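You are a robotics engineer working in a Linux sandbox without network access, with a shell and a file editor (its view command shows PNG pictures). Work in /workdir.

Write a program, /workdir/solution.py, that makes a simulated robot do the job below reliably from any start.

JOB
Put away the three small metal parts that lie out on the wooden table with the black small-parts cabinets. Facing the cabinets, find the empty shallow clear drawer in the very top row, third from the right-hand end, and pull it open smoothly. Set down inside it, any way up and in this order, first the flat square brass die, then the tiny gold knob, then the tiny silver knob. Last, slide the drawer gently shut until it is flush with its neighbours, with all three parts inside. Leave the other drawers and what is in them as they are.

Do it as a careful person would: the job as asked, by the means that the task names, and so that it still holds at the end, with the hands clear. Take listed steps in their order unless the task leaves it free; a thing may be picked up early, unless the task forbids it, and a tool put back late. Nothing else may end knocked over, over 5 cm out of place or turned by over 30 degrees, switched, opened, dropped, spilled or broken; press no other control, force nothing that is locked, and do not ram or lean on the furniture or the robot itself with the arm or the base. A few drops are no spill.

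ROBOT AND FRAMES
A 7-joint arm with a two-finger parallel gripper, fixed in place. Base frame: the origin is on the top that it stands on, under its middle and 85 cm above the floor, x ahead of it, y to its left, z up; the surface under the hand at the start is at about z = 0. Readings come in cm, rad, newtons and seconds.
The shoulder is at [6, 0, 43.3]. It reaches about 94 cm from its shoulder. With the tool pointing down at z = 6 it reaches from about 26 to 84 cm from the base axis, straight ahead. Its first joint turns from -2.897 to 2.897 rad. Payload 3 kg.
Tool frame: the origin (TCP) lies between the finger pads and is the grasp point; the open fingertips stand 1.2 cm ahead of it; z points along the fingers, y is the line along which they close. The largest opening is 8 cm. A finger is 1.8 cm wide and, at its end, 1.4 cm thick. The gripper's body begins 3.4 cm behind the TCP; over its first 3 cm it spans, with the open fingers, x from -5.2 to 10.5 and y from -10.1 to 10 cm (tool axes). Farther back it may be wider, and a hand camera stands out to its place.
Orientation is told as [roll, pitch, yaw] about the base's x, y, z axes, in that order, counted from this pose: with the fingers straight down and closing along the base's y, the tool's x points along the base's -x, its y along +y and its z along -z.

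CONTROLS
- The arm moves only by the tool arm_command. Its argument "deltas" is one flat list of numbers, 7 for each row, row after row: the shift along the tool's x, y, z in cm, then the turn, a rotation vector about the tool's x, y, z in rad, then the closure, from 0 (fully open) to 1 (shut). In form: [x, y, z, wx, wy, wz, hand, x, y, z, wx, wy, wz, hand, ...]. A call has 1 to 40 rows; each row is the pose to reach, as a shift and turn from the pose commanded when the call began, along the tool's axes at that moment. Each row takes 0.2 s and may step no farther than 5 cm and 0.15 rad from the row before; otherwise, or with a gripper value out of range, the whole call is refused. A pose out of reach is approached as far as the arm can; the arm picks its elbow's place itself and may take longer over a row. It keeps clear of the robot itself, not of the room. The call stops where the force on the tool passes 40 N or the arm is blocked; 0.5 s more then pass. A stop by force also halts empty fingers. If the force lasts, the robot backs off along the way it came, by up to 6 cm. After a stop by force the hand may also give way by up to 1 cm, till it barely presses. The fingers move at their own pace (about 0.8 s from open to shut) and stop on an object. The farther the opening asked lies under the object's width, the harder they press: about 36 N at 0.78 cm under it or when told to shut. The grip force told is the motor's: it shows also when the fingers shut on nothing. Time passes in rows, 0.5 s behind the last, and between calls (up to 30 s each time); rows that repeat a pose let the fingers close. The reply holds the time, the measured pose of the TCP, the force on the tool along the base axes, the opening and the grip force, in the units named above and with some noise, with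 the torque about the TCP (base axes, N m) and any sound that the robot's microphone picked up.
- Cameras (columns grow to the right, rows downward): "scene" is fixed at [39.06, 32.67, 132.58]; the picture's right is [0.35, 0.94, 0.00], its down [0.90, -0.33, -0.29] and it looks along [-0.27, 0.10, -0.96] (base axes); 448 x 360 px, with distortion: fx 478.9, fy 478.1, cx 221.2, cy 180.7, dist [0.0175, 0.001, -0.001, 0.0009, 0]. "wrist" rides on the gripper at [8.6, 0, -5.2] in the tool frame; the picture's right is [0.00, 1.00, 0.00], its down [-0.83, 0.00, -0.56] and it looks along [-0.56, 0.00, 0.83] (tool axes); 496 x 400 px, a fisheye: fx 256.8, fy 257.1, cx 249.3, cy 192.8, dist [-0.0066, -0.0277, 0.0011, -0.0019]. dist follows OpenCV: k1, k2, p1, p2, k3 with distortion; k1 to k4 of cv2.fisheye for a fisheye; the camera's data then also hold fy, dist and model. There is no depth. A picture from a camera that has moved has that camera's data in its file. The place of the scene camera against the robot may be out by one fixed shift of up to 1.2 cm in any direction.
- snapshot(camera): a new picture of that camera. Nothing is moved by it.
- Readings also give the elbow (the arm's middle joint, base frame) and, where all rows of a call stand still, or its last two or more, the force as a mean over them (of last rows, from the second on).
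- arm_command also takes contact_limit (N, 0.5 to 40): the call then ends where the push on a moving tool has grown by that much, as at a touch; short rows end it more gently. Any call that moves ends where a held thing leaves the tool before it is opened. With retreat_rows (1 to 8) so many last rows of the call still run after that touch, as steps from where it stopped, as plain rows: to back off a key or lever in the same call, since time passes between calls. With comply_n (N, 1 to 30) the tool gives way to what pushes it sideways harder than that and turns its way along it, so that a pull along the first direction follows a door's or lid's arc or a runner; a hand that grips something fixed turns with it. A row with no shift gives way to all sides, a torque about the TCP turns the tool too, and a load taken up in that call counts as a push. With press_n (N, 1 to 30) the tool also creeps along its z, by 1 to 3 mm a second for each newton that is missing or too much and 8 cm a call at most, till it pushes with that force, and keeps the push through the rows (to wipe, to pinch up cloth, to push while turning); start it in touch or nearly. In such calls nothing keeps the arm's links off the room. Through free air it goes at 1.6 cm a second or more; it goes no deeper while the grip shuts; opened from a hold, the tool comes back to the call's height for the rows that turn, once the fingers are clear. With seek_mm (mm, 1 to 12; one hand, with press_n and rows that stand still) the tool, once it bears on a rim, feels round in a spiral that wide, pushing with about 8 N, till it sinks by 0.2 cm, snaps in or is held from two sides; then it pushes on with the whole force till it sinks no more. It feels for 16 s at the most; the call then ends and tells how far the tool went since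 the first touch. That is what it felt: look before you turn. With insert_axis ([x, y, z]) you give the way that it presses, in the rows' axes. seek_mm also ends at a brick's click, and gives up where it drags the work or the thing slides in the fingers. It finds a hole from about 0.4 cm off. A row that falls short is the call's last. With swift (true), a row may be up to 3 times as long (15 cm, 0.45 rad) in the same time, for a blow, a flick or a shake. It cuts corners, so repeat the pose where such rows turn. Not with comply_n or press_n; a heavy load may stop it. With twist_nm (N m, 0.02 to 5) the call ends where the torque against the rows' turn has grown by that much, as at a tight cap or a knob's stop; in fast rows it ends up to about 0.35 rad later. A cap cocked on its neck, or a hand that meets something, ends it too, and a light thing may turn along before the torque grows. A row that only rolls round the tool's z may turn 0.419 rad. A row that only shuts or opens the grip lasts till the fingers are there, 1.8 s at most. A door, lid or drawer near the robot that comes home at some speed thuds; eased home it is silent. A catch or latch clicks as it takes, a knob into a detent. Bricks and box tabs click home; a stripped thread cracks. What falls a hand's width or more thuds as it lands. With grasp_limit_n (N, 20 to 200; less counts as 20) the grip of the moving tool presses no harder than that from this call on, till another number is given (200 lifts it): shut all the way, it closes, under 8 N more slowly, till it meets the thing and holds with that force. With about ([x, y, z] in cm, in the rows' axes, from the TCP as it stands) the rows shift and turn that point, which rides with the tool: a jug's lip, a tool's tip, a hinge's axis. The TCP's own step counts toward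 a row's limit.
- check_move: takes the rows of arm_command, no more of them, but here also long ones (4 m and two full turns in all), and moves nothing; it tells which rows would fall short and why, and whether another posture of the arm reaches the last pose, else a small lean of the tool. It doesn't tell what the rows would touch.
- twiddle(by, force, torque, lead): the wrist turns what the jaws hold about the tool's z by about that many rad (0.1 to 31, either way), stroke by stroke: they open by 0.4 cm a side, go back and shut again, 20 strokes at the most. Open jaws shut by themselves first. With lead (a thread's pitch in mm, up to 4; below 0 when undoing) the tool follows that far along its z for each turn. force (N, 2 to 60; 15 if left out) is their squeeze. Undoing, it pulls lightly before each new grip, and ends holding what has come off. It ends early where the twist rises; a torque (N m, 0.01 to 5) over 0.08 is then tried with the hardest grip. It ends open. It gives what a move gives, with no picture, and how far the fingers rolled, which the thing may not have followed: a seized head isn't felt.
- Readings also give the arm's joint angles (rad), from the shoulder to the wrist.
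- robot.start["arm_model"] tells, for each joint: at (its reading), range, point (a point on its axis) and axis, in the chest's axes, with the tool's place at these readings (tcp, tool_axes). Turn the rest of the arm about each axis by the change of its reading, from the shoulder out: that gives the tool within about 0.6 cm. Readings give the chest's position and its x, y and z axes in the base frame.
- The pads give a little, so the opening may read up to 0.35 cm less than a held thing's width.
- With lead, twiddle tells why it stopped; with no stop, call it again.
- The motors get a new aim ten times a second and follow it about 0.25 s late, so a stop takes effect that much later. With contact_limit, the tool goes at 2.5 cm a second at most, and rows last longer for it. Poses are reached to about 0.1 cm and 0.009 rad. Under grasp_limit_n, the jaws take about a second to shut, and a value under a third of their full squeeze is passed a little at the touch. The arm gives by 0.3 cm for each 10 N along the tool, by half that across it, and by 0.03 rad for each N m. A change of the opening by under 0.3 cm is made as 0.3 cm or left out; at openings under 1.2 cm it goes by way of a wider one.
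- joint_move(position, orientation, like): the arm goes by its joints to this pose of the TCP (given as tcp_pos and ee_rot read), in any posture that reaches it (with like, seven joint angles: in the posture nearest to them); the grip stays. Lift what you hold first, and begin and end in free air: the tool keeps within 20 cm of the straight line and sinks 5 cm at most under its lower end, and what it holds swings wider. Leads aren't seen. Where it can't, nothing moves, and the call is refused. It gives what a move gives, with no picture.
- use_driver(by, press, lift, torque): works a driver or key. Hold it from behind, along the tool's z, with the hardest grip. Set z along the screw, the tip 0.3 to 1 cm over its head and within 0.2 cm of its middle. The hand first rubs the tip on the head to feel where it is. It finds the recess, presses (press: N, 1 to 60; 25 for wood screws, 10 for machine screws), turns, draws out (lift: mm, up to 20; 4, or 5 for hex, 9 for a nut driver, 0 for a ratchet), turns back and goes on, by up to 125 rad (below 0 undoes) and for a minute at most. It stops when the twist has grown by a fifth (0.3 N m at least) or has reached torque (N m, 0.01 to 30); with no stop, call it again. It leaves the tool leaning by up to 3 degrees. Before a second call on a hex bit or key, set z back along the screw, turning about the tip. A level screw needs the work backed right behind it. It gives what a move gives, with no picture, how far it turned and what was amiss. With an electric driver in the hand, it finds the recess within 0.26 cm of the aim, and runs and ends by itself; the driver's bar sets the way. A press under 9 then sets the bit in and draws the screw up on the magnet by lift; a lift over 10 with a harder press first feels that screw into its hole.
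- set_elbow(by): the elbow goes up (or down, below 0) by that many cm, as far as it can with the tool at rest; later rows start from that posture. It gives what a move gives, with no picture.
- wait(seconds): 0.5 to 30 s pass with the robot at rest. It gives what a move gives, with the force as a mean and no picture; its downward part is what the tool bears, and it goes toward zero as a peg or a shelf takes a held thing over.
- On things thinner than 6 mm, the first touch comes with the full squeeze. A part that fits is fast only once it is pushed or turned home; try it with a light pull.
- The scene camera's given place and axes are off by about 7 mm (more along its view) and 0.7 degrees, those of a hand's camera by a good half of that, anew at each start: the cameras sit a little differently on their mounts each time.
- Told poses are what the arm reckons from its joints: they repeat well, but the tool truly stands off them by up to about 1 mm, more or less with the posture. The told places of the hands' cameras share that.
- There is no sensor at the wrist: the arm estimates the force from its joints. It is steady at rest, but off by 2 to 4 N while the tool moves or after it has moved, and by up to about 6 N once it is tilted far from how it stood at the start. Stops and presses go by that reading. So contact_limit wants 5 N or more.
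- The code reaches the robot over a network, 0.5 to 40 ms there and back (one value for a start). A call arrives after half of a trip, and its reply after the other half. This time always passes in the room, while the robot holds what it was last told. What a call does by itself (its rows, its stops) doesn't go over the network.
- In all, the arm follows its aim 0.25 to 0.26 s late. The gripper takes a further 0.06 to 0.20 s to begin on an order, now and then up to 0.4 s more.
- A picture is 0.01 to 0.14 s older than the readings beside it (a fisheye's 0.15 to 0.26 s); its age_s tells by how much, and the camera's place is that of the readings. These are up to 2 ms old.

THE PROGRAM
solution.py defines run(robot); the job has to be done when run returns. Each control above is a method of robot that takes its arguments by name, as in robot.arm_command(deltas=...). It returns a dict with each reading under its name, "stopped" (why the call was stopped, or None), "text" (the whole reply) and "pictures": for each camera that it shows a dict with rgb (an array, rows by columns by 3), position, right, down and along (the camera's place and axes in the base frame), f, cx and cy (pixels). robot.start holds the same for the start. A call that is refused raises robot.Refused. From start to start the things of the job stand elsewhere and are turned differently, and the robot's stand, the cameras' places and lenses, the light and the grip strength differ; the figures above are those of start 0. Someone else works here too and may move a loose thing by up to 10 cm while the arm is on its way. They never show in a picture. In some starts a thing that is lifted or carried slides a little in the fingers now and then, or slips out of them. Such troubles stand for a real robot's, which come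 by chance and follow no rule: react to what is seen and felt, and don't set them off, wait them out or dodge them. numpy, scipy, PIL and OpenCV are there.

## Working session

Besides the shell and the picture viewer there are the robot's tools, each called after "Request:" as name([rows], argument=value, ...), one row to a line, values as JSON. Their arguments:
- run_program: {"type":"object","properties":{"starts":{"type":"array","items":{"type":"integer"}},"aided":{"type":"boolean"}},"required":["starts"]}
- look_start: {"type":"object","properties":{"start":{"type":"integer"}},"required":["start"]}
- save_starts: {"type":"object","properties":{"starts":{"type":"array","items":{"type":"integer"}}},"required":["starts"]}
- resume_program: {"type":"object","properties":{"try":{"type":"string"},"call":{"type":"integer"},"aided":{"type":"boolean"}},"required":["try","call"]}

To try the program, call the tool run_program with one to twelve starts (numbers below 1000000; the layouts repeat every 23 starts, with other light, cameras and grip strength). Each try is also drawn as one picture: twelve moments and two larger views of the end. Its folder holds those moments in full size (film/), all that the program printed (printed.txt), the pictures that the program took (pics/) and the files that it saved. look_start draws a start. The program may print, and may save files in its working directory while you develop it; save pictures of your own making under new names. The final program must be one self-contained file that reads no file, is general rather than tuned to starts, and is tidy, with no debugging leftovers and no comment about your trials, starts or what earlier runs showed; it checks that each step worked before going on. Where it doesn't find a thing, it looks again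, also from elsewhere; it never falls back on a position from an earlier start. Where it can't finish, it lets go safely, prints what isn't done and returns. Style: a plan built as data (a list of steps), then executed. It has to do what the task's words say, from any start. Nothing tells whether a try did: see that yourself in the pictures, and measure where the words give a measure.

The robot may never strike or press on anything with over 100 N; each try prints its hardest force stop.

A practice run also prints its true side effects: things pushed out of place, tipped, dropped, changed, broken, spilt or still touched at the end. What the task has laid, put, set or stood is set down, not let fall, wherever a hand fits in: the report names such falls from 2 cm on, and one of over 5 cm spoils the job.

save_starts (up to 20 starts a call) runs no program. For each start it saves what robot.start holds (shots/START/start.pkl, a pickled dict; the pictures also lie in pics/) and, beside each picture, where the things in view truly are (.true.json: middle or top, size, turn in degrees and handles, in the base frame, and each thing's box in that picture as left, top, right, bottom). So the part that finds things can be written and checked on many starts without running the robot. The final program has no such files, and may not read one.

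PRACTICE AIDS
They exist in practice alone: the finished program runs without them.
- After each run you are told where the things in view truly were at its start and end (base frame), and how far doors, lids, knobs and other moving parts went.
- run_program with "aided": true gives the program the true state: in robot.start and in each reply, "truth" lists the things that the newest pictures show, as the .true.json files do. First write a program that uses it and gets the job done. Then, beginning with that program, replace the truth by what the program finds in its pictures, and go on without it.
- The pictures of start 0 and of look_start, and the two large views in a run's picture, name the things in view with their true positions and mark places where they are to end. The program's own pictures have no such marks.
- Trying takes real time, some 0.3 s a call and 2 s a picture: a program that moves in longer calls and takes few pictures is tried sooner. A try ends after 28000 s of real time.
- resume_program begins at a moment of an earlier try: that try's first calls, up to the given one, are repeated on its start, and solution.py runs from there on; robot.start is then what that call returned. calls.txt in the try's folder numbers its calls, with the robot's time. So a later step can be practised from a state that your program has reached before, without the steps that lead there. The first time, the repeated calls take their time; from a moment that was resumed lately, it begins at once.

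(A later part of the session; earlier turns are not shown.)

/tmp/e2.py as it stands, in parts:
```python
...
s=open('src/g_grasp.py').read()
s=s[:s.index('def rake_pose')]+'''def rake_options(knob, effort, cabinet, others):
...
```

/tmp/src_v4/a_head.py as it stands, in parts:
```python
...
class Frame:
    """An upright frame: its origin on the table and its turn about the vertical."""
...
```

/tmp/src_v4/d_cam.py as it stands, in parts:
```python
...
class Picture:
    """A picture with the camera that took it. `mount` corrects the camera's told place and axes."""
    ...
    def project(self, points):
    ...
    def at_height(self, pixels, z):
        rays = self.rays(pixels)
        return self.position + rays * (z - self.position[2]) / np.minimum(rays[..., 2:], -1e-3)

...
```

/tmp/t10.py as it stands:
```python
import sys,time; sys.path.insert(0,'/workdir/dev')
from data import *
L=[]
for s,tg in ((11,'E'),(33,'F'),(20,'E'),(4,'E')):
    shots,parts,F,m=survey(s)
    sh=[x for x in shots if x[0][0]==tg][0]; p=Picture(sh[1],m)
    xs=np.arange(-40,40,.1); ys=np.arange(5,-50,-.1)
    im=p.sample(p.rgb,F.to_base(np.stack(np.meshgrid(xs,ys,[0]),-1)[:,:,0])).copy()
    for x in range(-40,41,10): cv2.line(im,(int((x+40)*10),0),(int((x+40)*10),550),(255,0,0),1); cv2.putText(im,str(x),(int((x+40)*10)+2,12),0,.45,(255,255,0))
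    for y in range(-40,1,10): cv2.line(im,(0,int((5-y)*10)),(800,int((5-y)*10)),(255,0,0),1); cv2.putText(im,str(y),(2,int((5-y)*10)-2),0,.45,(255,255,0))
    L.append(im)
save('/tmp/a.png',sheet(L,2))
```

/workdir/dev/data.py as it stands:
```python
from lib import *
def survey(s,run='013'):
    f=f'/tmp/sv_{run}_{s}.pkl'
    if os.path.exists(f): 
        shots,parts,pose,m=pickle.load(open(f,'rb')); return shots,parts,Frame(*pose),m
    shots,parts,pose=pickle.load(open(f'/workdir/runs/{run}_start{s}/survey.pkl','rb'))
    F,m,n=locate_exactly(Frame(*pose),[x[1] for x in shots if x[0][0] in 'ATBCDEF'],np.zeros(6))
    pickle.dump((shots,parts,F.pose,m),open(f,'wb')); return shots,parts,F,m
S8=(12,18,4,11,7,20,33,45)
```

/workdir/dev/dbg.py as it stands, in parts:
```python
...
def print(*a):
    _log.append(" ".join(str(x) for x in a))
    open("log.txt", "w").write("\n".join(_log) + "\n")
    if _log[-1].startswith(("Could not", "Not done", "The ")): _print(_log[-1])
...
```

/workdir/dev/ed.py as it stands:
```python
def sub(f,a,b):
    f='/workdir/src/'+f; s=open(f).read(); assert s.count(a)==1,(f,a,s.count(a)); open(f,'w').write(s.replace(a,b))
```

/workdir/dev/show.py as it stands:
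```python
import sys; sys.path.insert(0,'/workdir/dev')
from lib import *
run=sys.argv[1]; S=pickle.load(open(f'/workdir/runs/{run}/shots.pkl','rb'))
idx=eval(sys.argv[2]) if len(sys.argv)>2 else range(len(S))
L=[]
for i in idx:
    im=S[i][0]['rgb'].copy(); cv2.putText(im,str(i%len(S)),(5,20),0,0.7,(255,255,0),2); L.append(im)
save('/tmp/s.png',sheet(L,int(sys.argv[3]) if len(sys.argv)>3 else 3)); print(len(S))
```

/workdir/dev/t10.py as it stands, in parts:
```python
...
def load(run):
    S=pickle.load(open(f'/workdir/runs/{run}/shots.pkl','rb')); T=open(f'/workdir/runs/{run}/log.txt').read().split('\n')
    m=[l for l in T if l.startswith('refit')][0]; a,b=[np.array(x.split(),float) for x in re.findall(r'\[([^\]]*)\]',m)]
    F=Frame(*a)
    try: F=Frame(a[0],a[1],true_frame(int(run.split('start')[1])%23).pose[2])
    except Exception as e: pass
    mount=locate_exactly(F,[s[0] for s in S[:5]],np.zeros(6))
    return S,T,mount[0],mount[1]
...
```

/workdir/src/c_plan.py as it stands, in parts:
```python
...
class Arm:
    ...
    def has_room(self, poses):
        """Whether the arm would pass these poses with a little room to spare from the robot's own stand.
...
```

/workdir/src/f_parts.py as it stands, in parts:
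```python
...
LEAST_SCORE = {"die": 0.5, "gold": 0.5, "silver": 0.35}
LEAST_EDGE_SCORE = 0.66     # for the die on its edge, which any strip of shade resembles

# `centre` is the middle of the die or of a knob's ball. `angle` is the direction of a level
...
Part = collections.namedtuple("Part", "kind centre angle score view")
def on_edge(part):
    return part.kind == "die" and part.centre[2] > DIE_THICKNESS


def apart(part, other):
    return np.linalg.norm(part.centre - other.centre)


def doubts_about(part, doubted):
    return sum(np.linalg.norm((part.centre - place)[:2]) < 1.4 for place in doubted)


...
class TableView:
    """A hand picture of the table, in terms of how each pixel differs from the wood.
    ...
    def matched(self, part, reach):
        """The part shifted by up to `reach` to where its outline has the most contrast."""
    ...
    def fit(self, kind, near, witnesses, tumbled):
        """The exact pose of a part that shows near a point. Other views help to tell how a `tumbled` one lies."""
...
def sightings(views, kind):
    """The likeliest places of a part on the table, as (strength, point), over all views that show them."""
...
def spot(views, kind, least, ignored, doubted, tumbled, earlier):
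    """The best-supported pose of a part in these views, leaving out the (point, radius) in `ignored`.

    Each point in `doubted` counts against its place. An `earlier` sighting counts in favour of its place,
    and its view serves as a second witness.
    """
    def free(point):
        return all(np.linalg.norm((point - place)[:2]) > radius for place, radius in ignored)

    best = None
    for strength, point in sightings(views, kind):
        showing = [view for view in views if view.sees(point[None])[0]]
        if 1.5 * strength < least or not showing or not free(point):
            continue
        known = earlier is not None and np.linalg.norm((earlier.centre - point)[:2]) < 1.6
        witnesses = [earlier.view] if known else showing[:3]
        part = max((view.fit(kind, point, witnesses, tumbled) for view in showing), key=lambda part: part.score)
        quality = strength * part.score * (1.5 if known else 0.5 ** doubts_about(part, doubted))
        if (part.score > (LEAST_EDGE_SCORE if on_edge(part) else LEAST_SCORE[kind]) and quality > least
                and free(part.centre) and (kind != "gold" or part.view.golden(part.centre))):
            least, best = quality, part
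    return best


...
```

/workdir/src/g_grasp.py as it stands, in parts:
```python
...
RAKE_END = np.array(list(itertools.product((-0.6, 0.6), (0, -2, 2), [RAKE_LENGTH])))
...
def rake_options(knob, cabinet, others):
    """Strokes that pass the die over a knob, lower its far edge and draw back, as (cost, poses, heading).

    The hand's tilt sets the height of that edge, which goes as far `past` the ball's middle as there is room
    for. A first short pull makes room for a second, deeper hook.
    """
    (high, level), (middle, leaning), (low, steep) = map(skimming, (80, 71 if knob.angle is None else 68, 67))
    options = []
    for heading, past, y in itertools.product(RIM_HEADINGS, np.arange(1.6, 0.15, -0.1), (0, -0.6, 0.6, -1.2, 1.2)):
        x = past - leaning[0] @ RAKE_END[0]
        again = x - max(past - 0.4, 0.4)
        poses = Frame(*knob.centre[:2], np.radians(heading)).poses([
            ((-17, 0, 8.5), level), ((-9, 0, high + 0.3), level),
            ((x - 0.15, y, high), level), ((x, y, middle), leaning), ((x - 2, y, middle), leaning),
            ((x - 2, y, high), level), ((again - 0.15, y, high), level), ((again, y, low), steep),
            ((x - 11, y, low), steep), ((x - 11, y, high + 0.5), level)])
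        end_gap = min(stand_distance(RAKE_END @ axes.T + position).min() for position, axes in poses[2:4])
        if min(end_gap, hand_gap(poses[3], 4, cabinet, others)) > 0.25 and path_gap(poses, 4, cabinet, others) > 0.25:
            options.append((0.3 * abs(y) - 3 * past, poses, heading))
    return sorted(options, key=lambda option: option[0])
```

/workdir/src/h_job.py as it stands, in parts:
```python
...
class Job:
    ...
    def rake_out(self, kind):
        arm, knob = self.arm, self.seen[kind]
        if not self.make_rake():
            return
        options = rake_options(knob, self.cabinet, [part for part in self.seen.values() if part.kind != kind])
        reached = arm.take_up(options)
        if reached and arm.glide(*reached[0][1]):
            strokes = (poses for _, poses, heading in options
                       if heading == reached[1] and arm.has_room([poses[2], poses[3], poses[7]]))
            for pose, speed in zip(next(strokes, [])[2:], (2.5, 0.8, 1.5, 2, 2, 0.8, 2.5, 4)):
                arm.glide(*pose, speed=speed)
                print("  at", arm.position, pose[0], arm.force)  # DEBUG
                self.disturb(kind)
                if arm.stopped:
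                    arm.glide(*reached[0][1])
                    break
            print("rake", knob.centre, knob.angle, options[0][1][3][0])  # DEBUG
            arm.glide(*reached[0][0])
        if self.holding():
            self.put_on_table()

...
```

```bash
cd /workdir && grep -n -A22 "^def rake_options" /tmp/src_v4/g_grasp.py; grep -n -E "  at|rake |close|found" runs/044_start158/log.txt | cut -c1-220 | head -24; for s in 135 181 140; do echo == $s; grep -n -E "  at|rake |found.*(gold|silver)" runs/043_start$s/log.txt | cut -c1-200 | head -20; done
```

```text
120:def rake_options(knob, press, cabinet, others):
121-    """Strokes that pass the die over a knob, lower its far edge behind the ball and draw back.
122-
123-    The die slopes down ahead of the fingers, and its underside comes `press` below the ball's skin.
124-    """
125-    options, drop = [], RAKE_HEIGHT - knob.centre[2]
126-    for heading, behind in itertools.product(RIM_HEADINGS, np.arange(2.3, 3.9, 0.05)):
127-        slope = np.arccos((DIE_THICKNESS / 2 + KNOB_RADIUS - press) / np.hypot(drop, behind)) - np.arctan2(behind, drop)
128-        level, hooked = tool_axes(0, 80), tool_axes(0, min(90 + RAKE_LEAN - np.degrees(slope), 79.6 - 14 * press))
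129-        poses = Frame(*knob.centre[:2], np.radians(heading)).poses([
130-            ((-19, 0, 11), level), ((-8, 0, 5), level), ((-behind - 0.2, 0, 4.9), level),
131-            ((-behind, 0, RAKE_HEIGHT), hooked), ((-behind - 8, 0, RAKE_HEIGHT), hooked),
132-            ((-behind - 7.7, 0, 6.2), level), ((-19, 0, 11), level)])
133-        if hand_gap(poses[3], 4, cabinet, others) > 0.36 and path_gap(poses, 4, cabinet, others) > 0.3:
134-            options.append((3 * behind, poses, None))
135-    return options
3:found 3 Part(kind='gold', centre=array([8.8 , 9.87, 1.45]), angle=None, score=np.float32(0.793637), view=)
4:found 1 Part(kind='gold', centre=array([ 8.61, 10.08,  1.45]), angle=None, score=np.float32(0.90621305), view=)
5:close Grasp(heading=np.int64(224), tilt=50, skew=0, reach=0.5) Part(kind='die', centre=array([29.56, -2.03,  0.6 ]), angle=np.int64(44), score=np.float32(0.8022533), view=)
11:found 1 Part(kind='die', centre=array([34.63,  6.34,  2.  ]), angle=np.int64(1), score=np.float32(0.8583954), view=)
15:close Grasp(heading=np.int64(91), tilt=0, skew=0, reach=2.3499999999999996) Part(kind='die', centre=array([34.56,  6.82,  0.6 ]), angle=np.int64(4), score=np.float32(0.58537483), view=)
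16:close Grasp(heading=np.int64(94), tilt=50, skew=0, reach=0.5) Part(kind='die', centre=array([34.7 ,  6.26,  2.  ]), angle=np.int64(0), score=np.float32(0.76589876), view=)
19:close Grasp(heading=np.int64(90), tilt=0, skew=0, reach=2.3499999999999996) Part(kind='die', centre=array([34.52,  6.84,  0.6 ]), angle=np.int64(3), score=np.float32(0.5687937), view=)
20:close Grasp(heading=np.int64(93), tilt=50, skew=0, reach=0.5) Part(kind='die', centre=array([34.69,  6.25,  2.  ]), angle=np.int64(-1), score=np.float32(0.7663524), view=)
22:close Grasp(heading=np.int64(89), tilt=0, skew=0, reach=2.3499999999999996) Part(kind='die', centre=array([34.52,  6.83,  0.6 ]), angle=np.int64(2), score=np.float32(0.5653014), view=)
23:close Grasp(heading=np.int64(92), tilt=50, skew=0, reach=0.5) Part(kind='die', centre=array([34.68,  6.28,  2.  ]), angle=np.int64(-1), score=np.float32(0.78303933), view=)
27:close Grasp(heading=np.int64(89), tilt=0, skew=0, reach=2.3499999999999996) Part(kind='die', centre=array([34.54,  6.86,  0.6 ]), angle=np.int64(2), score=np.float32(0.56092584), view=)
28:close Grasp(heading=np.int64(92), tilt=50, skew=0, reach=0.5) Part(kind='die', centre=array([34.64,  6.28,  2.  ]), angle=np.int64(-1), score=np.float32(0.78144306), view=)
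29:close Grasp(heading=np.int64(89), tilt=0, skew=0, reach=2.3499999999999996) Part(kind='die', centre=array([34.53,  6.87,  0.6 ]), angle=np.int64(2), score=np.float32(0.56365746), view=)
30:found 1 Part(kind='gold', centre=array([ 8.63, 10.14,  1.45]), angle=None, score=np.float32(0.88918644), view=)
31:close Grasp(heading=np.int64(92), tilt=50, skew=0, reach=0.5) Part(kind='die', centre=array([34.68,  6.26,  2.  ]), angle=np.int64(-1), score=np.float32(0.7763557), view=)
33:close Grasp(heading=np.int64(89), tilt=0, skew=0, reach=2.3499999999999996) Part(kind='die', centre=array([34.58,  6.84,  0.6 ]), angle=np.int64(2), score=np.float32(0.5592797), view=)
34:close Grasp(heading=np.int64(92), tilt=50, skew=0, reach=0.5) Part(kind='die', centre=array([34.66,  6.27,  2.  ]), angle=np.int64(-1), score=np.float32(0.7766385), view=)
36:close Grasp(heading=np.int64(89), tilt=0, skew=0, reach=2.3499999999999996) Part(kind='die', centre=array([34.5 ,  6.85,  0.6 ]), angle=np.int64(2), score=np.float32(0.5616282), view=)
37:close Grasp(heading=np.int64(92), tilt=50, skew=0, reach=0.5) Part(kind='die', centre=array([34.69,  6.26,  2.  ]), angle=np.int64(-1), score=np.float32(0.75645727), view=)
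38:close Grasp(heading=np.int64(89), tilt=0, skew=0, reach=2.3499999999999996) Part(kind='die', centre=array([34.52,  6.85,  0.6 ]), angle=np.int64(2), score=np.float32(0.5681998), view=)
39:close Grasp(heading=np.int64(92), tilt=50, skew=0, reach=0.5) Part(kind='die', centre=array([34.7 ,  6.27,  2.  ]), angle=np.int64(-1), score=np.float32(0.7699903), view=)
40:close Grasp(heading=np.int64(89), tilt=0, skew=0, reach=2.3499999999999996) Part(kind='die', centre=array([34.56,  6.84,  0.6 ]), angle=np.int64(2), score=np.float32(0.56940377), view=)
41:close Grasp(heading=np.int64(92), tilt=50, skew=0, reach=0.5) Part(kind='die', centre=array([34.68,  6.25,  2.  ]), angle=np.int64(-1), score=np.float32(0.7816809), view=)
42:close Grasp(heading=np.int64(89), tilt=0, skew=0, reach=2.3499999999999996) Part(kind='die', centre=array([34.53,  6.87,  0.6 ]), angle=np.int64(2), score=np.float32(0.576846), view=)
== 135
3:found 1 Part(kind='gold', centre=array([8.82, 9.74, 1.45]), angle=None, score=np.float32(0.84773785), view=)
17:rake [8.82 9.74 1.45] None 0 [] None
20:found 1 Part(kind='gold', centre=array([8.69, 9.82, 1.45]), angle=None, score=np.float32(0.90062577), view=)
32:rake [8.69 9.82 1.45] None 17 [11.44 11.02  3.44] [11.94 10.42  3.44]
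33:  at [17.72 10.34  4.84] [17.69 10.42  4.84] [ 0.7 -0.2 -4.7]
34:  at [12.09 10.5   4.6 ] [12.09 10.42  4.54] [ 1.1 -0.8 -3.4]
35:  at [11.86 10.45  3.68] [11.94 10.42  3.44] [-0.2 -0.1  5.9]
36:  at [20.01 10.38  3.24] [19.94 10.42  3.44] [-0.6 -0.7 -3.7]
37:  at [19.9  10.41  5.07] [19.94 10.42  5.04] [ 0.4 -0.2 -3.4]
38:  at [25.72  9.83  8.54] [25.69  9.82  8.5 ] [ 1.2 -0.2 -4. ]
41:found 1 Part(kind='gold', centre=array([12.93,  9.85,  1.45]), angle=None, score=np.float32(0.6455299), view=)
47:found 1 Part(kind='gold', centre=array([38.49,  2.12,  1.45]), angle=None, score=np.float32(0.8573896), view=)
== 181
4:found 1 Part(kind='gold', centre=array([8.52, 9.66, 1.45]), angle=None, score=np.float32(0.7945694), view=)
23:rake [8.52 9.66 1.45] None 0 [] None
26:found 1 Part(kind='gold', centre=array([8.46, 9.63, 1.45]), angle=None, score=np.float32(0.80890155), view=)
31:rake [8.46 9.63 1.45] None 10 [11.4  10.83  3.44] [11.9  10.83  3.44]
32:  at [17.4  10.8   4.86] [17.46 10.83  4.84] [-0.2 -1.5 -0.6]
33:  at [12.07 10.8   4.52] [12.05 10.83  4.54] [ 0.6 -1.7 -0.1]
34:  at [11.85 10.81  3.59] [11.9  10.83  3.44] [-1.1 -0.8  4. ]
35:  at [19.95 10.84  3.29] [19.9  10.83  3.44] [ 0.2 -1.1 -1. ]
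36:  at [19.91 10.82  5.13] [19.9  10.83  5.04] [ 0.6 -1.  -1.3]
38:  at [25.41  9.64  8.45] [25.46  9.63  8.5 ] [ 0.1 -1.4 -0.3]
41:found 1 Part(kind='gold', centre=array([ 9.89, 11.65,  1.45]), angle=None, score=np.float32(0.6612755), view=)
68:rake [ 9.89 11.65  1.45] None 75 [12.06 11.65  3.22] [12.06 11.65  3.22]
69:  at [18.85 11.64  4.84] [18.89 11.65  4.84] [ 1.1 -1.1 -1.3]
70:  at [12.14 11.65  4.53] [12.21 11.65  4.54] [ 0.3 -0.8 -1. ]
71:  at [12.06 11.65  3.37] [12.06 11.65  3.22] [-1.5 -0.6  3.5]
72:  at [20.1  11.59  3.24] [20.06 11.65  3.22] [-1.6 -0.9  3.7]
73:  at [20.09 11.68  5.08] [20.06 11.65  5.04] [-0.1 -0.8 -1.5]
74:  at [26.87 11.63  8.47] [26.89 11.65  8.5 ] [-0.5 -1.2 -0.9]
78:found 1 Part(kind='gold', centre=array([18.14, 11.66,  1.45]), angle=None, score=np.float32(0.74869287), view=)
== 140
4:found 1 Part(kind='silver', centre=array([ 8.94, 11.72,  1.45]), angle=None, score=np.float32(0.79860646), view=)
27:rake [ 8.94 11.72  1.45] None 63 [11.45 11.72  3.65] [11.75 11.72  3.65]
28:  at [18.   11.69  4.82] [17.94 11.72  4.84] [-1.6  1.6 -1.4]
29:  at [11.89 11.74  4.52] [11.9  11.72  4.54] [-1.   1.5 -3. ]
30:  at [11.77 11.67  3.74] [11.75 11.72  3.65] [-3.1 -0.4  1.1]
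31:  at [19.75 11.73  3.65] [19.75 11.72  3.65] [-1.   0.3 -2.8]
32:  at [19.76 11.71  5.04] [19.75 11.72  5.04] [-1.8  0.3 -2.7]
33:  at [25.95 11.68  8.48] [25.94 11.72  8.5 ] [-3.   1.7 -1.7]
36:found 1 Part(kind='silver', centre=array([14.1 , 11.69,  1.45]), angle=None, score=np.float32(0.83442), view=)
```

```bash
cd /workdir && python3 dev/show.py 044_start158 "range(6,12)" 3; cat dev/dbg.py
```

```text
124


np.set_printoptions(precision=2, suppress=True, linewidth=200)
_print = print
_log = []
def print(*a):
    _log.append(" ".join(str(x) for x in a))
    open("log.txt", "w").write("\n".join(_log) + "\n")
    if _log[-1].startswith(("Could not", "Not done", "The ")): _print(_log[-1])
_snap = Arm.snapshot
def _snapshot(self, camera="wrist"):
    import pickle
    shot = _snap(self, camera)
    _shots.append((shot, self.q, self.width, len(_log)))
    pickle.dump(_shots, open("shots.pkl", "wb"))
    return shot
_shots = []
Arm.snapshot = _snapshot
_note = Arm.note
def _note2(self, reply):
    _note(self, reply)
    if self.stopped: print("  !", reply.get("clock"), self.stopped, self.position, self.width)
    if "heard" in reply.get("text", "") or "sound" in reply.get("text", ""): print("  ~", reply.get("clock"), [l for l in reply["text"].split("\n") if "heard" in l or "sound" in l])
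Arm.note = _note2
TableView.__repr__ = lambda self: ""
```

View /tmp/s.png

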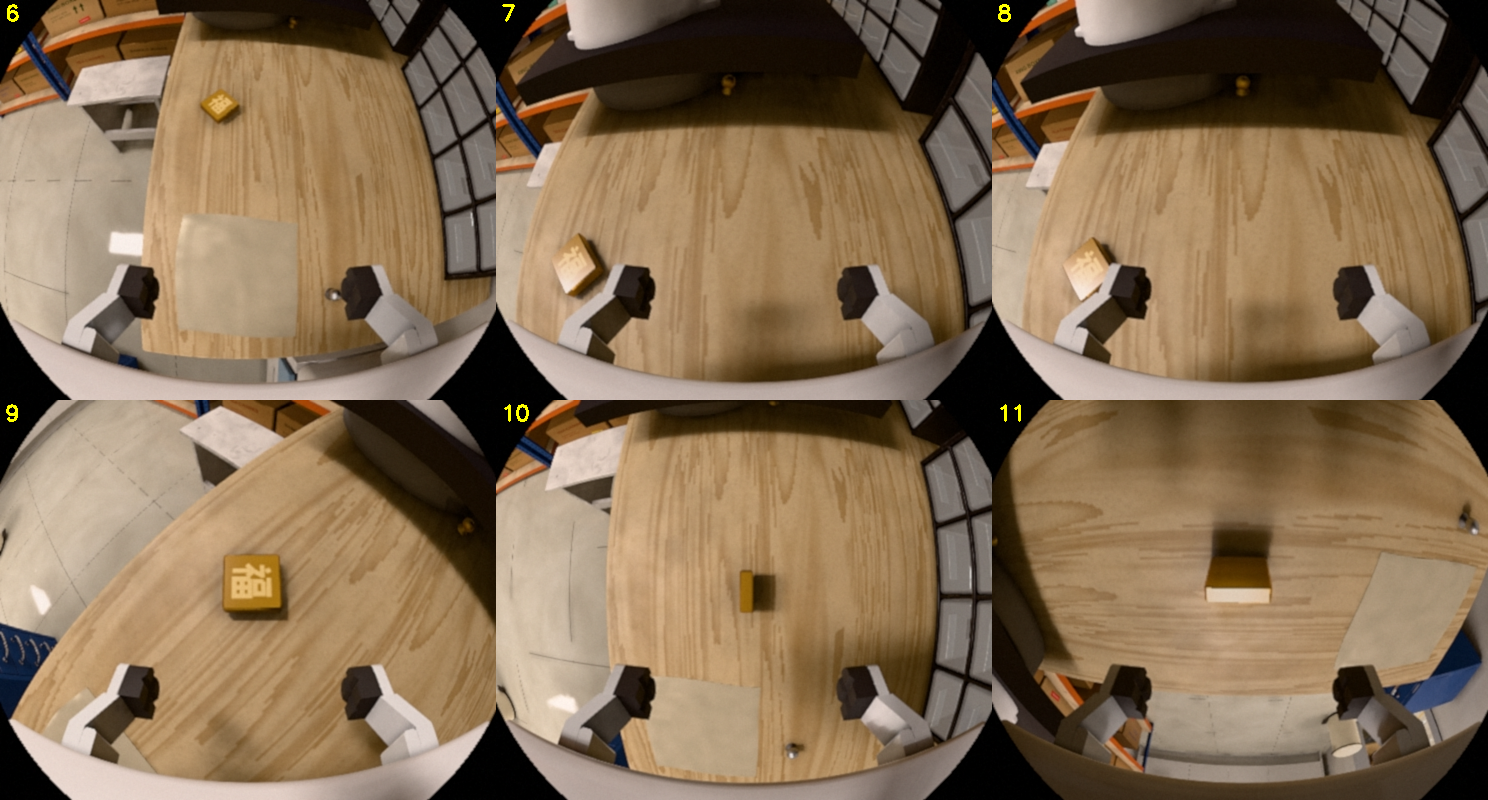

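```bash
cd /workdir/dev && cat > t20.py <<'E'
from t10 import *
for run,idx,pt in (('044_start158',[10,11,12,13,14],(34.65,6.27,2.0)),):
    S,T,F,m=load(run)
    for i in idx:
        v=TableView(Picture(S[i][0],m),S[i][1],F); px=v.picture.project(np.array(pt))
        f=lambda z,a: v.matched(v.matched(Part('die',v.picture.at_height(px,z),a,0,v),2),0.15)
        e=max((f(2.0,a) for a in range(0,180,9)),key=lambda p:p.score); fl=max((f(.6,a) for a in range(0,90,6)),key=lambda p:p.score)
        t=v.matched(Part('die',np.array(pt),0,0,v),0.2)
        print(i,'edge %.2f'%e.score,e.centre,e.angle,'flat %.2f'%fl.score,fl.centre,fl.angle,'true %.2f'%t.score,t.centre)
        print('   ',[(round(float(s),2),p.round(1)) for s,p in sightings([v],'die')][:3])
E
python3 t20.py; grep -n -E "rake |close|found" ../runs/044_start227/log.txt | cut -c1-200 | head -12
```

```text
10 edge 0.86 [34.61  6.34  2.  ] 0 flat 0.50 [34.72  7.58  0.6 ] 0 true 0.86 [34.62  6.35  2.  ]
    [(1.04, array([34.9,  6.2,  1. ])), (0.36, array([32.9,  7.7,  1. ])), (0.33, array([12.4, -4.3,  1. ]))]
11 edge 0.55 [34.61  6.2   2.  ] 0 flat 0.59 [34.68  6.8   0.6 ] 0 true 0.55 [34.63  6.21  2.  ]
    [(1.3, array([34.9,  5.2,  1. ])), (1.23, array([33.4,  7.2,  1. ])), (1.1, array([35.9,  7.7,  1. ]))]
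12 edge 0.77 [34.69  6.25  2.  ] 0 flat 0.36 [34.74  5.84  0.6 ] 84 true 0.77 [34.7   6.26  2.  ]
    [(1.3, array([34.4,  6.7,  1. ])), (0.85, array([36.9,  7.2,  1. ])), (0.79, array([31.9,  7.2,  1. ]))]
13 edge 0.54 [34.59  6.21  2.  ] 0 flat 0.57 [34.64  6.82  0.6 ] 0 true 0.54 [34.6   6.21  2.  ]
    [(1.3, array([34.9,  5.2,  1. ])), (1.27, array([33.4,  7.2,  1. ])), (1.14, array([35.9,  7.7,  1. ]))]
14 edge 0.77 [34.69  6.26  2.  ] 0 flat 0.37 [34.77  5.89  0.6 ] 84 true 0.77 [34.7   6.26  2.  ]
    [(1.3, array([32.9,  7.2,  1. ])), (1.3, array([35.4,  7.2,  1. ])), (0.39, array([ 7.9, 10.2,  1. ]))]
4:found 1 Part(kind='gold', centre=array([8.93, 9.8 , 1.45]), angle=None, score=np.float32(0.7930959), view=)
5:close Grasp(heading=np.int64(225), tilt=50, skew=0, reach=0.5) Part(kind='die', centre=array([29.59, -2.14,  0.6 ]), angle=np.int64(44), score=np.float32(0.80502534), view=)
11:found 1 Part(kind='die', centre=array([34.66,  6.18,  2.  ]), angle=np.int64(0), score=np.float32(0.8712056), view=)
12:close Grasp(heading=np.int64(90), tilt=0, skew=0, reach=2.3499999999999996) Part(kind='die', centre=array([34.6 ,  6.94,  0.6 ]), angle=np.int64(4), score=np.float32(0.54058444), view=)
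13:close Grasp(heading=np.int64(94), tilt=50, skew=0, reach=0.5) Part(kind='die', centre=array([34.7 ,  6.13,  2.  ]), angle=np.int64(1), score=np.float32(0.7993785), view=)
14:close Grasp(heading=np.int64(91), tilt=0, skew=0, reach=2.3499999999999996) Part(kind='die', centre=array([34.75,  6.84,  0.6 ]), angle=np.int64(-1), score=np.float32(0.5616383), view=)
15:close Grasp(heading=np.int64(89), tilt=50, skew=0, reach=0.5) Part(kind='die', centre=array([34.7 ,  6.13,  2.  ]), angle=np.int64(1), score=np.float32(0.8035514), view=)
19:close Grasp(heading=np.int64(91), tilt=0, skew=0, reach=2.3499999999999996) Part(kind='die', centre=array([34.57,  6.89,  0.6 ]), angle=np.int64(4), score=np.float32(0.5491283), view=)
20:close Grasp(heading=np.int64(94), tilt=50, skew=0, reach=0.5) Part(kind='die', centre=array([34.67,  6.15,  2.  ]), angle=np.int64(0), score=np.float32(0.804304), view=)
24:close Grasp(heading=np.int64(90), tilt=0, skew=0, reach=2.3499999999999996) Part(kind='die', centre=array([34.78,  6.9 ,  0.6 ]), angle=np.int64(0), score=np.float32(0.5364904), view=)
25:close Grasp(heading=np.int64(90), tilt=50, skew=0, reach=0.5) Part(kind='die', centre=array([34.69,  6.16,  2.  ]), angle=np.int64(0), score=np.float32(0.81127584), view=)
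26:close Grasp(heading=np.int64(90), tilt=0, skew=0, reach=2.3499999999999996) Part(kind='die', centre=array([34.72,  6.83,  0.6 ]), angle=np.int64(-2), score=np.float32(0.5594149), view=)
```

```bash
cd /workdir && ls runs/043_start135 | head -20; ls /tmp/src_v* -d; grep -rl "rake_options" runs/043_start135 2>/dev/null
```

```text
calls.txt
film
film.png
hops.txt
log.txt
pics
printed.txt
shots.pkl
solution.py
/tmp/src_v1
/tmp/src_v2
/tmp/src_v3
/tmp/src_v4
runs/043_start135/solution.py
```

```bash
cd /workdir && grep -n -B8 -A24 "^def rake_options" runs/043_start135/solution.py; grep -n -A22 "def rake_out" runs/043_start135/solution.py
```

```text
1015-        if hand_gap(poses[-1], opening, cabinet, others) > least_gap:
1016-            gap = path_gap(poses, opening, cabinet, others)
1017-            if gap > least_gap:
1018-                inside = -box_distance(cabinet.to_local(poses[0][0])[:2], TABLE[0, :2], TABLE[1, :2])
1019-                options.append((cost + 0.5 * max(1.8 - gap, 0) + 0.1 * max(10 - inside, 0), poses, grasp))
1020-    return options
1021-
1022-
1023:def rake_options(knob, effort, cabinet, others):
1024-    """Strokes that pass the die over a knob, lower its far edge and draw back, as (cost, poses, heading).
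1025-
1026-    The hand skims the table, so its tilt sets the height of that edge: well below the ball's top, and lower
1027-    with each degree of `effort`. The edge goes as far `past` the ball's middle as there is room for.
1028-    """
1029-    level, hooked = tool_axes(0, 80), tool_axes(0, max((71 if knob.angle is None else 67.5) - effort, 66.5))
1030-    high, low = (0.15 - (HAND_BODY @ axes[2]).min() for axes in (level, hooked))
1031-    options = []
1032-    for heading, past, y in itertools.product(RIM_HEADINGS, np.arange(1.6, 0.15, -0.1), (0, -0.6, 0.6, -1.2, 1.2)):
1033-        x = past - hooked[0] @ RAKE_END[0]
1034-        poses = Frame(*knob.centre[:2], np.radians(heading)).poses([
1035-            ((-17, 0, 8.5), level), ((-9, y, high + 0.3), level), ((x - 0.15, y, high), level), ((x, y, low), hooked),
1036-            ((x - 8, y, low), hooked), ((x - 8, y, high + 0.5), level), ((-17, 0, 8.5), level)])
1037-        end_gap = min(stand_distance(RAKE_END @ axes.T + position).min() for position, axes in poses[2:4])
1038-        if min(end_gap, hand_gap(poses[3], 4, cabinet, others)) > 0.25 and path_gap(poses, 4, cabinet, others) > 0.25:
1039-            options.append((0.3 * abs(y) - 3 * past, poses, heading))
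1040-    return sorted(options, key=lambda option: option[0])
1041-
1042-
1043-# ---------------------------------------------------------------- the job
1044-
1045-# Places of the hand camera in the cabinet frame: eye, target, and what may be at the picture's top.
1046-FRONT_VIEWS = [((14, -22, 55), (5, 0, 42), (UP, UP - RIGHT)),
1047-               ((14, -24, 40), (4, 0, 34), (-RIGHT, RIGHT, UP - RIGHT))]
1464:    def rake_out(self, kind, effort):
1465-        arm, knob = self.arm, self.seen[kind]
1466-        if not self.make_rake():
1467-            return
1468-        others = [part for part in self.seen.values() if part is not knob]
1469-        options = rake_options(knob, effort, self.cabinet, others)
1470-        reached = arm.take_up(options)
1471-        strokes = [poses for _, poses, heading in options if reached and heading == reached[1]]
1472-        stroke = next((poses for poses in strokes if self.holding() and arm.has_room(poses[1:4])), None)
1473-        print("rake", knob.centre, knob.angle, len(strokes), strokes and strokes[0][3][0], stroke and stroke[3][0])  # DEBUG
1474-        if stroke:
1475-            self.disturb(kind)
1476-            for pose, speed in zip(stroke[1:], (6, 2, 0.6, 2.5, 4, 6)):
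1477-                arm.glide(*pose, speed=speed)
1478-                print("  at", arm.position, pose[0], arm.force)  # DEBUG
1479-        if self.holding():
1480-            self.put_on_table()
1481-
1482-    def within_reach(self, part):
1483-        return bool(self.options_for(part, usual_grasps(part)))
1484-
1485-    def bring_out(self, kind):
1486-        """See to it that a part can be gripped from above: move it into the open, or its neighbours away."""
```

```bash
cd /workdir && cp -r src /tmp/src_v5 && python3 - <<'E'
import sys; sys.path.insert(0,'dev')
from ed import sub
sub('g_grasp.py','''    The hand's tilt sets the height of that edge, which goes as far `past` the ball's middle as there is room
    for. A first short pull makes room for a second, deeper hook.
    """
    (high, level), (middle, leaning), (low, steep) = map(skimming, (80, 71 if knob.angle is None else 68, 67))
''','''    The hand's tilt sets the height of that edge, which goes as far `past` the ball's middle as there is room for.
    """
    (high, level), (low, hooked) = map(skimming, (80, 70 if knob.angle is None else 67.5))
''')
sub('g_grasp.py','''        x = past - leaning[0] @ RAKE_END[0]
        again = x - max(past - 0.4, 0.4)
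        poses = Frame(*knob.centre[:2], np.radians(heading)).poses([
            ((-17, 0, 8.5), level), ((-9, 0, high + 0.3), level),
            ((x - 0.15, y, high), level), ((x, y, middle), leaning), ((x - 2, y, middle), leaning),
            ((x - 2, y, high), level), ((again - 0.15, y, high), level), ((again, y, low), steep),
            ((x - 11, y, low), steep), ((x - 11, y, high + 0.5), level)])
''','''        x = past - hooked[0] @ RAKE_END[0]
        poses = Frame(*knob.centre[:2], np.radians(heading)).poses([
            ((-17, 0, 8.5), level), ((-9, 0, high + 0.3), level), ((x - 0.15, y, high), level),
            ((x, y, low), hooked), ((x - 9, y, low), hooked), ((x - 9, y, high + 0.5), level)])
''')
sub('h_job.py','''            strokes = (poses for _, poses, heading in options
                       if heading == reached[1] and arm.has_room([poses[2], poses[3], poses[7]]))
            for pose, speed in zip(next(strokes, [])[2:], (2.5, 0.8, 1.5, 2, 2, 0.8, 2.5, 4)):
''','''            strokes = (poses for _, poses, heading in options if heading == reached[1] and arm.has_room(poses[2:4]))
            for pose, speed in zip(next(strokes, [])[2:], (2.5, 0.7, 2.5, 4)):
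''')
sub('f_parts.py','''LEAST_EDGE_SCORE = 0.66     # for the die on its edge, which any strip of shade resembles
''','''LEAST_EDGE_SCORE = (0.66, 0.4)  # for the die on its edge, which any strip of shade resembles: at first sight, again
''')
sub('f_parts.py','''        if (part.score > (LEAST_EDGE_SCORE if on_edge(part) else LEAST_SCORE[kind]) and quality > least
''','''        if (part.score > (LEAST_EDGE_SCORE[int(known)] if on_edge(part) else LEAST_SCORE[kind]) and quality > least
''')
E
dev/mk.sh; cd dev; cat > t21.py <<'E'
from t10 import *
for run,a,b in (('044_start158',10,11),('044_start158',12,13),('044_start227',None,None)):
    S,T,F,m=load(run)
    if a is None: a,b=10,11; print([ (i,s[3]) for i,s in enumerate(S[:14])]); 
    for a,b in ([(a,b)] if run.endswith('158') else [(9,10),(10,11),(11,12),(12,13)]):
        va,vb=(TableView(Picture(S[i][0],m),S[i][1],F) for i in (a,b))
        e=spot([va],'die',0.35,[],[],True,None)
        p=spot([vb],'die',0.3,[],[],True,e)
        print(run,a,e and e[1:4],'->',p and p[1:4])
E
cat lib.py | head -20; python3 t21.py
```

```text
import sys,glob,json,pickle,os
import numpy as np
np.set_printoptions(precision=2,suppress=True,linewidth=200)
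def build(parts=None):
    src=''.join(open(f).read() for f in sorted(glob.glob('/workdir/src/*.py')))
    return src
G={}
exec(compile(build(),'sol','exec'),G)
globals().update({k:v for k,v in G.items() if not k.startswith('__')})
STARTS=sorted(int(s) for s in os.listdir('/workdir/shots'))
def start_of(s): return pickle.load(open(f'/workdir/shots/{s}/start.pkl','rb'))
def things(s):
    T=[]
    for s2 in STARTS:
        if s2%23!=s%23: continue
        for cam in('scene','wrist'):
            for t in json.load(open(f'/workdir/shots/{s2}/pics/000_{cam}.true.json'))['things']:
                if not any(o['name']==t['name'] and o.get('centre')==t.get('centre') for o in T): T.append(t)
    return T
def true_frame(s):
044_start158 10 (array([34.63,  6.34,  2.  ]), np.int64(1), np.float32(0.8584275)) -> (array([34.56,  6.83,  0.6 ]), np.int64(4), np.float32(0.58587384))
044_start158 12 (array([34.69,  6.26,  2.  ]), np.int64(0), np.float32(0.76593757)) -> (array([34.6 ,  6.21,  2.  ]), np.int64(1), np.float32(0.5394347))
[(0, 1), (1, 1), (2, 1), (3, 1), (4, 1), (5, 3), (6, 4), (7, 10), (8, 11), (9, 12), (10, 13), (11, 14), (12, 18), (13, 19)]
044_start227 9 (array([34.71,  6.12,  2.  ]), np.int64(1), np.float32(0.7988872)) -> (array([34.67,  6.07,  2.  ]), np.int64(-1), np.float32(0.5168288))
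044_start227 10 (array([34.74,  6.83,  0.6 ]), np.int64(-1), np.float32(0.5616205)) -> (array([34.69,  6.13,  2.  ]), np.int64(1), np.float32(0.80337805))
044_start227 11 (array([34.69,  6.13,  2.  ]), np.int64(1), np.float32(0.80337805)) -> (array([34.65,  6.13,  2.  ]), np.int64(1), np.float32(0.5230584))
044_start227 12 (array([34.73,  6.87,  0.6 ]), np.int64(0), np.float32(0.5536618)) -> (array([34.67,  6.15,  2.  ]), np.int64(0), np.float32(0.8043739))
```

```bash
cd /workdir/dev && cat > t22.py <<'E'
from t10 import *
S,T,F,m=load('044_start158')
va,vb=(TableView(Picture(S[i][0],m),S[i][1],F) for i in (10,11))
e=spot([va],'die',0.35,[],[],True,None)
for s,pt in sightings([vb],'die'):
    known=np.linalg.norm((e.centre-pt)[:2])
    p=vb.fit('die',pt,[va],True)
    print(round(s,2),pt,round(known,2),p[1:4], va.matched(p,0.14).score)
E
python3 t22.py
```

```text
1.3 [34.89  5.19  1.  ] 1.18 (array([34.64,  6.2 ,  2.  ]), np.int64(1), np.float32(0.5510161)) 0.85726
1.23 [33.39  7.19  1.  ] 1.49 (array([34.56,  6.83,  0.6 ]), np.int64(4), np.float32(0.58587384)) 0.3269864
1.1 [35.89  7.69  1.  ] 1.85 (array([34.58,  6.33,  2.  ]), np.int64(167), np.float32(0.45651183)) 0.5917143
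0.55 [13.89  0.69  1.  ] 21.49 (array([11.85,  0.73,  0.6 ]), np.int64(80), np.float32(0.2857238)) 0.2444071
0.51 [13.39  8.19  1.  ] 21.31 (array([11.82,  8.4 ,  0.6 ]), np.int64(89), np.float32(0.39786825)) 0.23280737
```

```bash
cd /workdir && python3 - <<'E'
import sys; sys.path.insert(0,'dev')
from ed import sub
sub('f_parts.py','''        quality = strength * part.score * (1.5 if known else 0.5 ** doubts_about(part, doubted))
        if (part.score > (LEAST_EDGE_SCORE[int(known)] if on_edge(part) else LEAST_SCORE[kind]) and quality > least
''','''        same_pose = int(known and apart(part, earlier) < 1.2)
        quality = strength * part.score * (1.5 + 0.6 * same_pose if known else 0.5 ** doubts_about(part, doubted))
        if (part.score > (LEAST_EDGE_SCORE[same_pose] if on_edge(part) else LEAST_SCORE[kind]) and quality > least
''')
E
dev/mk.sh; cd dev; python3 t21.py
```

```text
044_start158 10 (array([34.63,  6.34,  2.  ]), np.int64(1), np.float32(0.8584275)) -> (array([34.64,  6.2 ,  2.  ]), np.int64(1), np.float32(0.5510161))
044_start158 12 (array([34.69,  6.26,  2.  ]), np.int64(0), np.float32(0.76593757)) -> (array([34.6 ,  6.21,  2.  ]), np.int64(1), np.float32(0.5394347))
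[(0, 1), (1, 1), (2, 1), (3, 1), (4, 1), (5, 3), (6, 4), (7, 10), (8, 11), (9, 12), (10, 13), (11, 14), (12, 18), (13, 19)]
044_start227 9 (array([34.71,  6.12,  2.  ]), np.int64(1), np.float32(0.7988872)) -> (array([34.67,  6.07,  2.  ]), np.int64(-1), np.float32(0.5168288))
044_start227 10 (array([34.74,  6.83,  0.6 ]), np.int64(-1), np.float32(0.5616205)) -> (array([34.69,  6.13,  2.  ]), np.int64(1), np.float32(0.80337805))
044_start227 11 (array([34.69,  6.13,  2.  ]), np.int64(1), np.float32(0.80337805)) -> (array([34.65,  6.13,  2.  ]), np.int64(1), np.float32(0.5230584))
044_start227 12 (array([34.73,  6.87,  0.6 ]), np.int64(0), np.float32(0.5536618)) -> (array([34.67,  6.15,  2.  ]), np.int64(0), np.float32(0.8043739))
```

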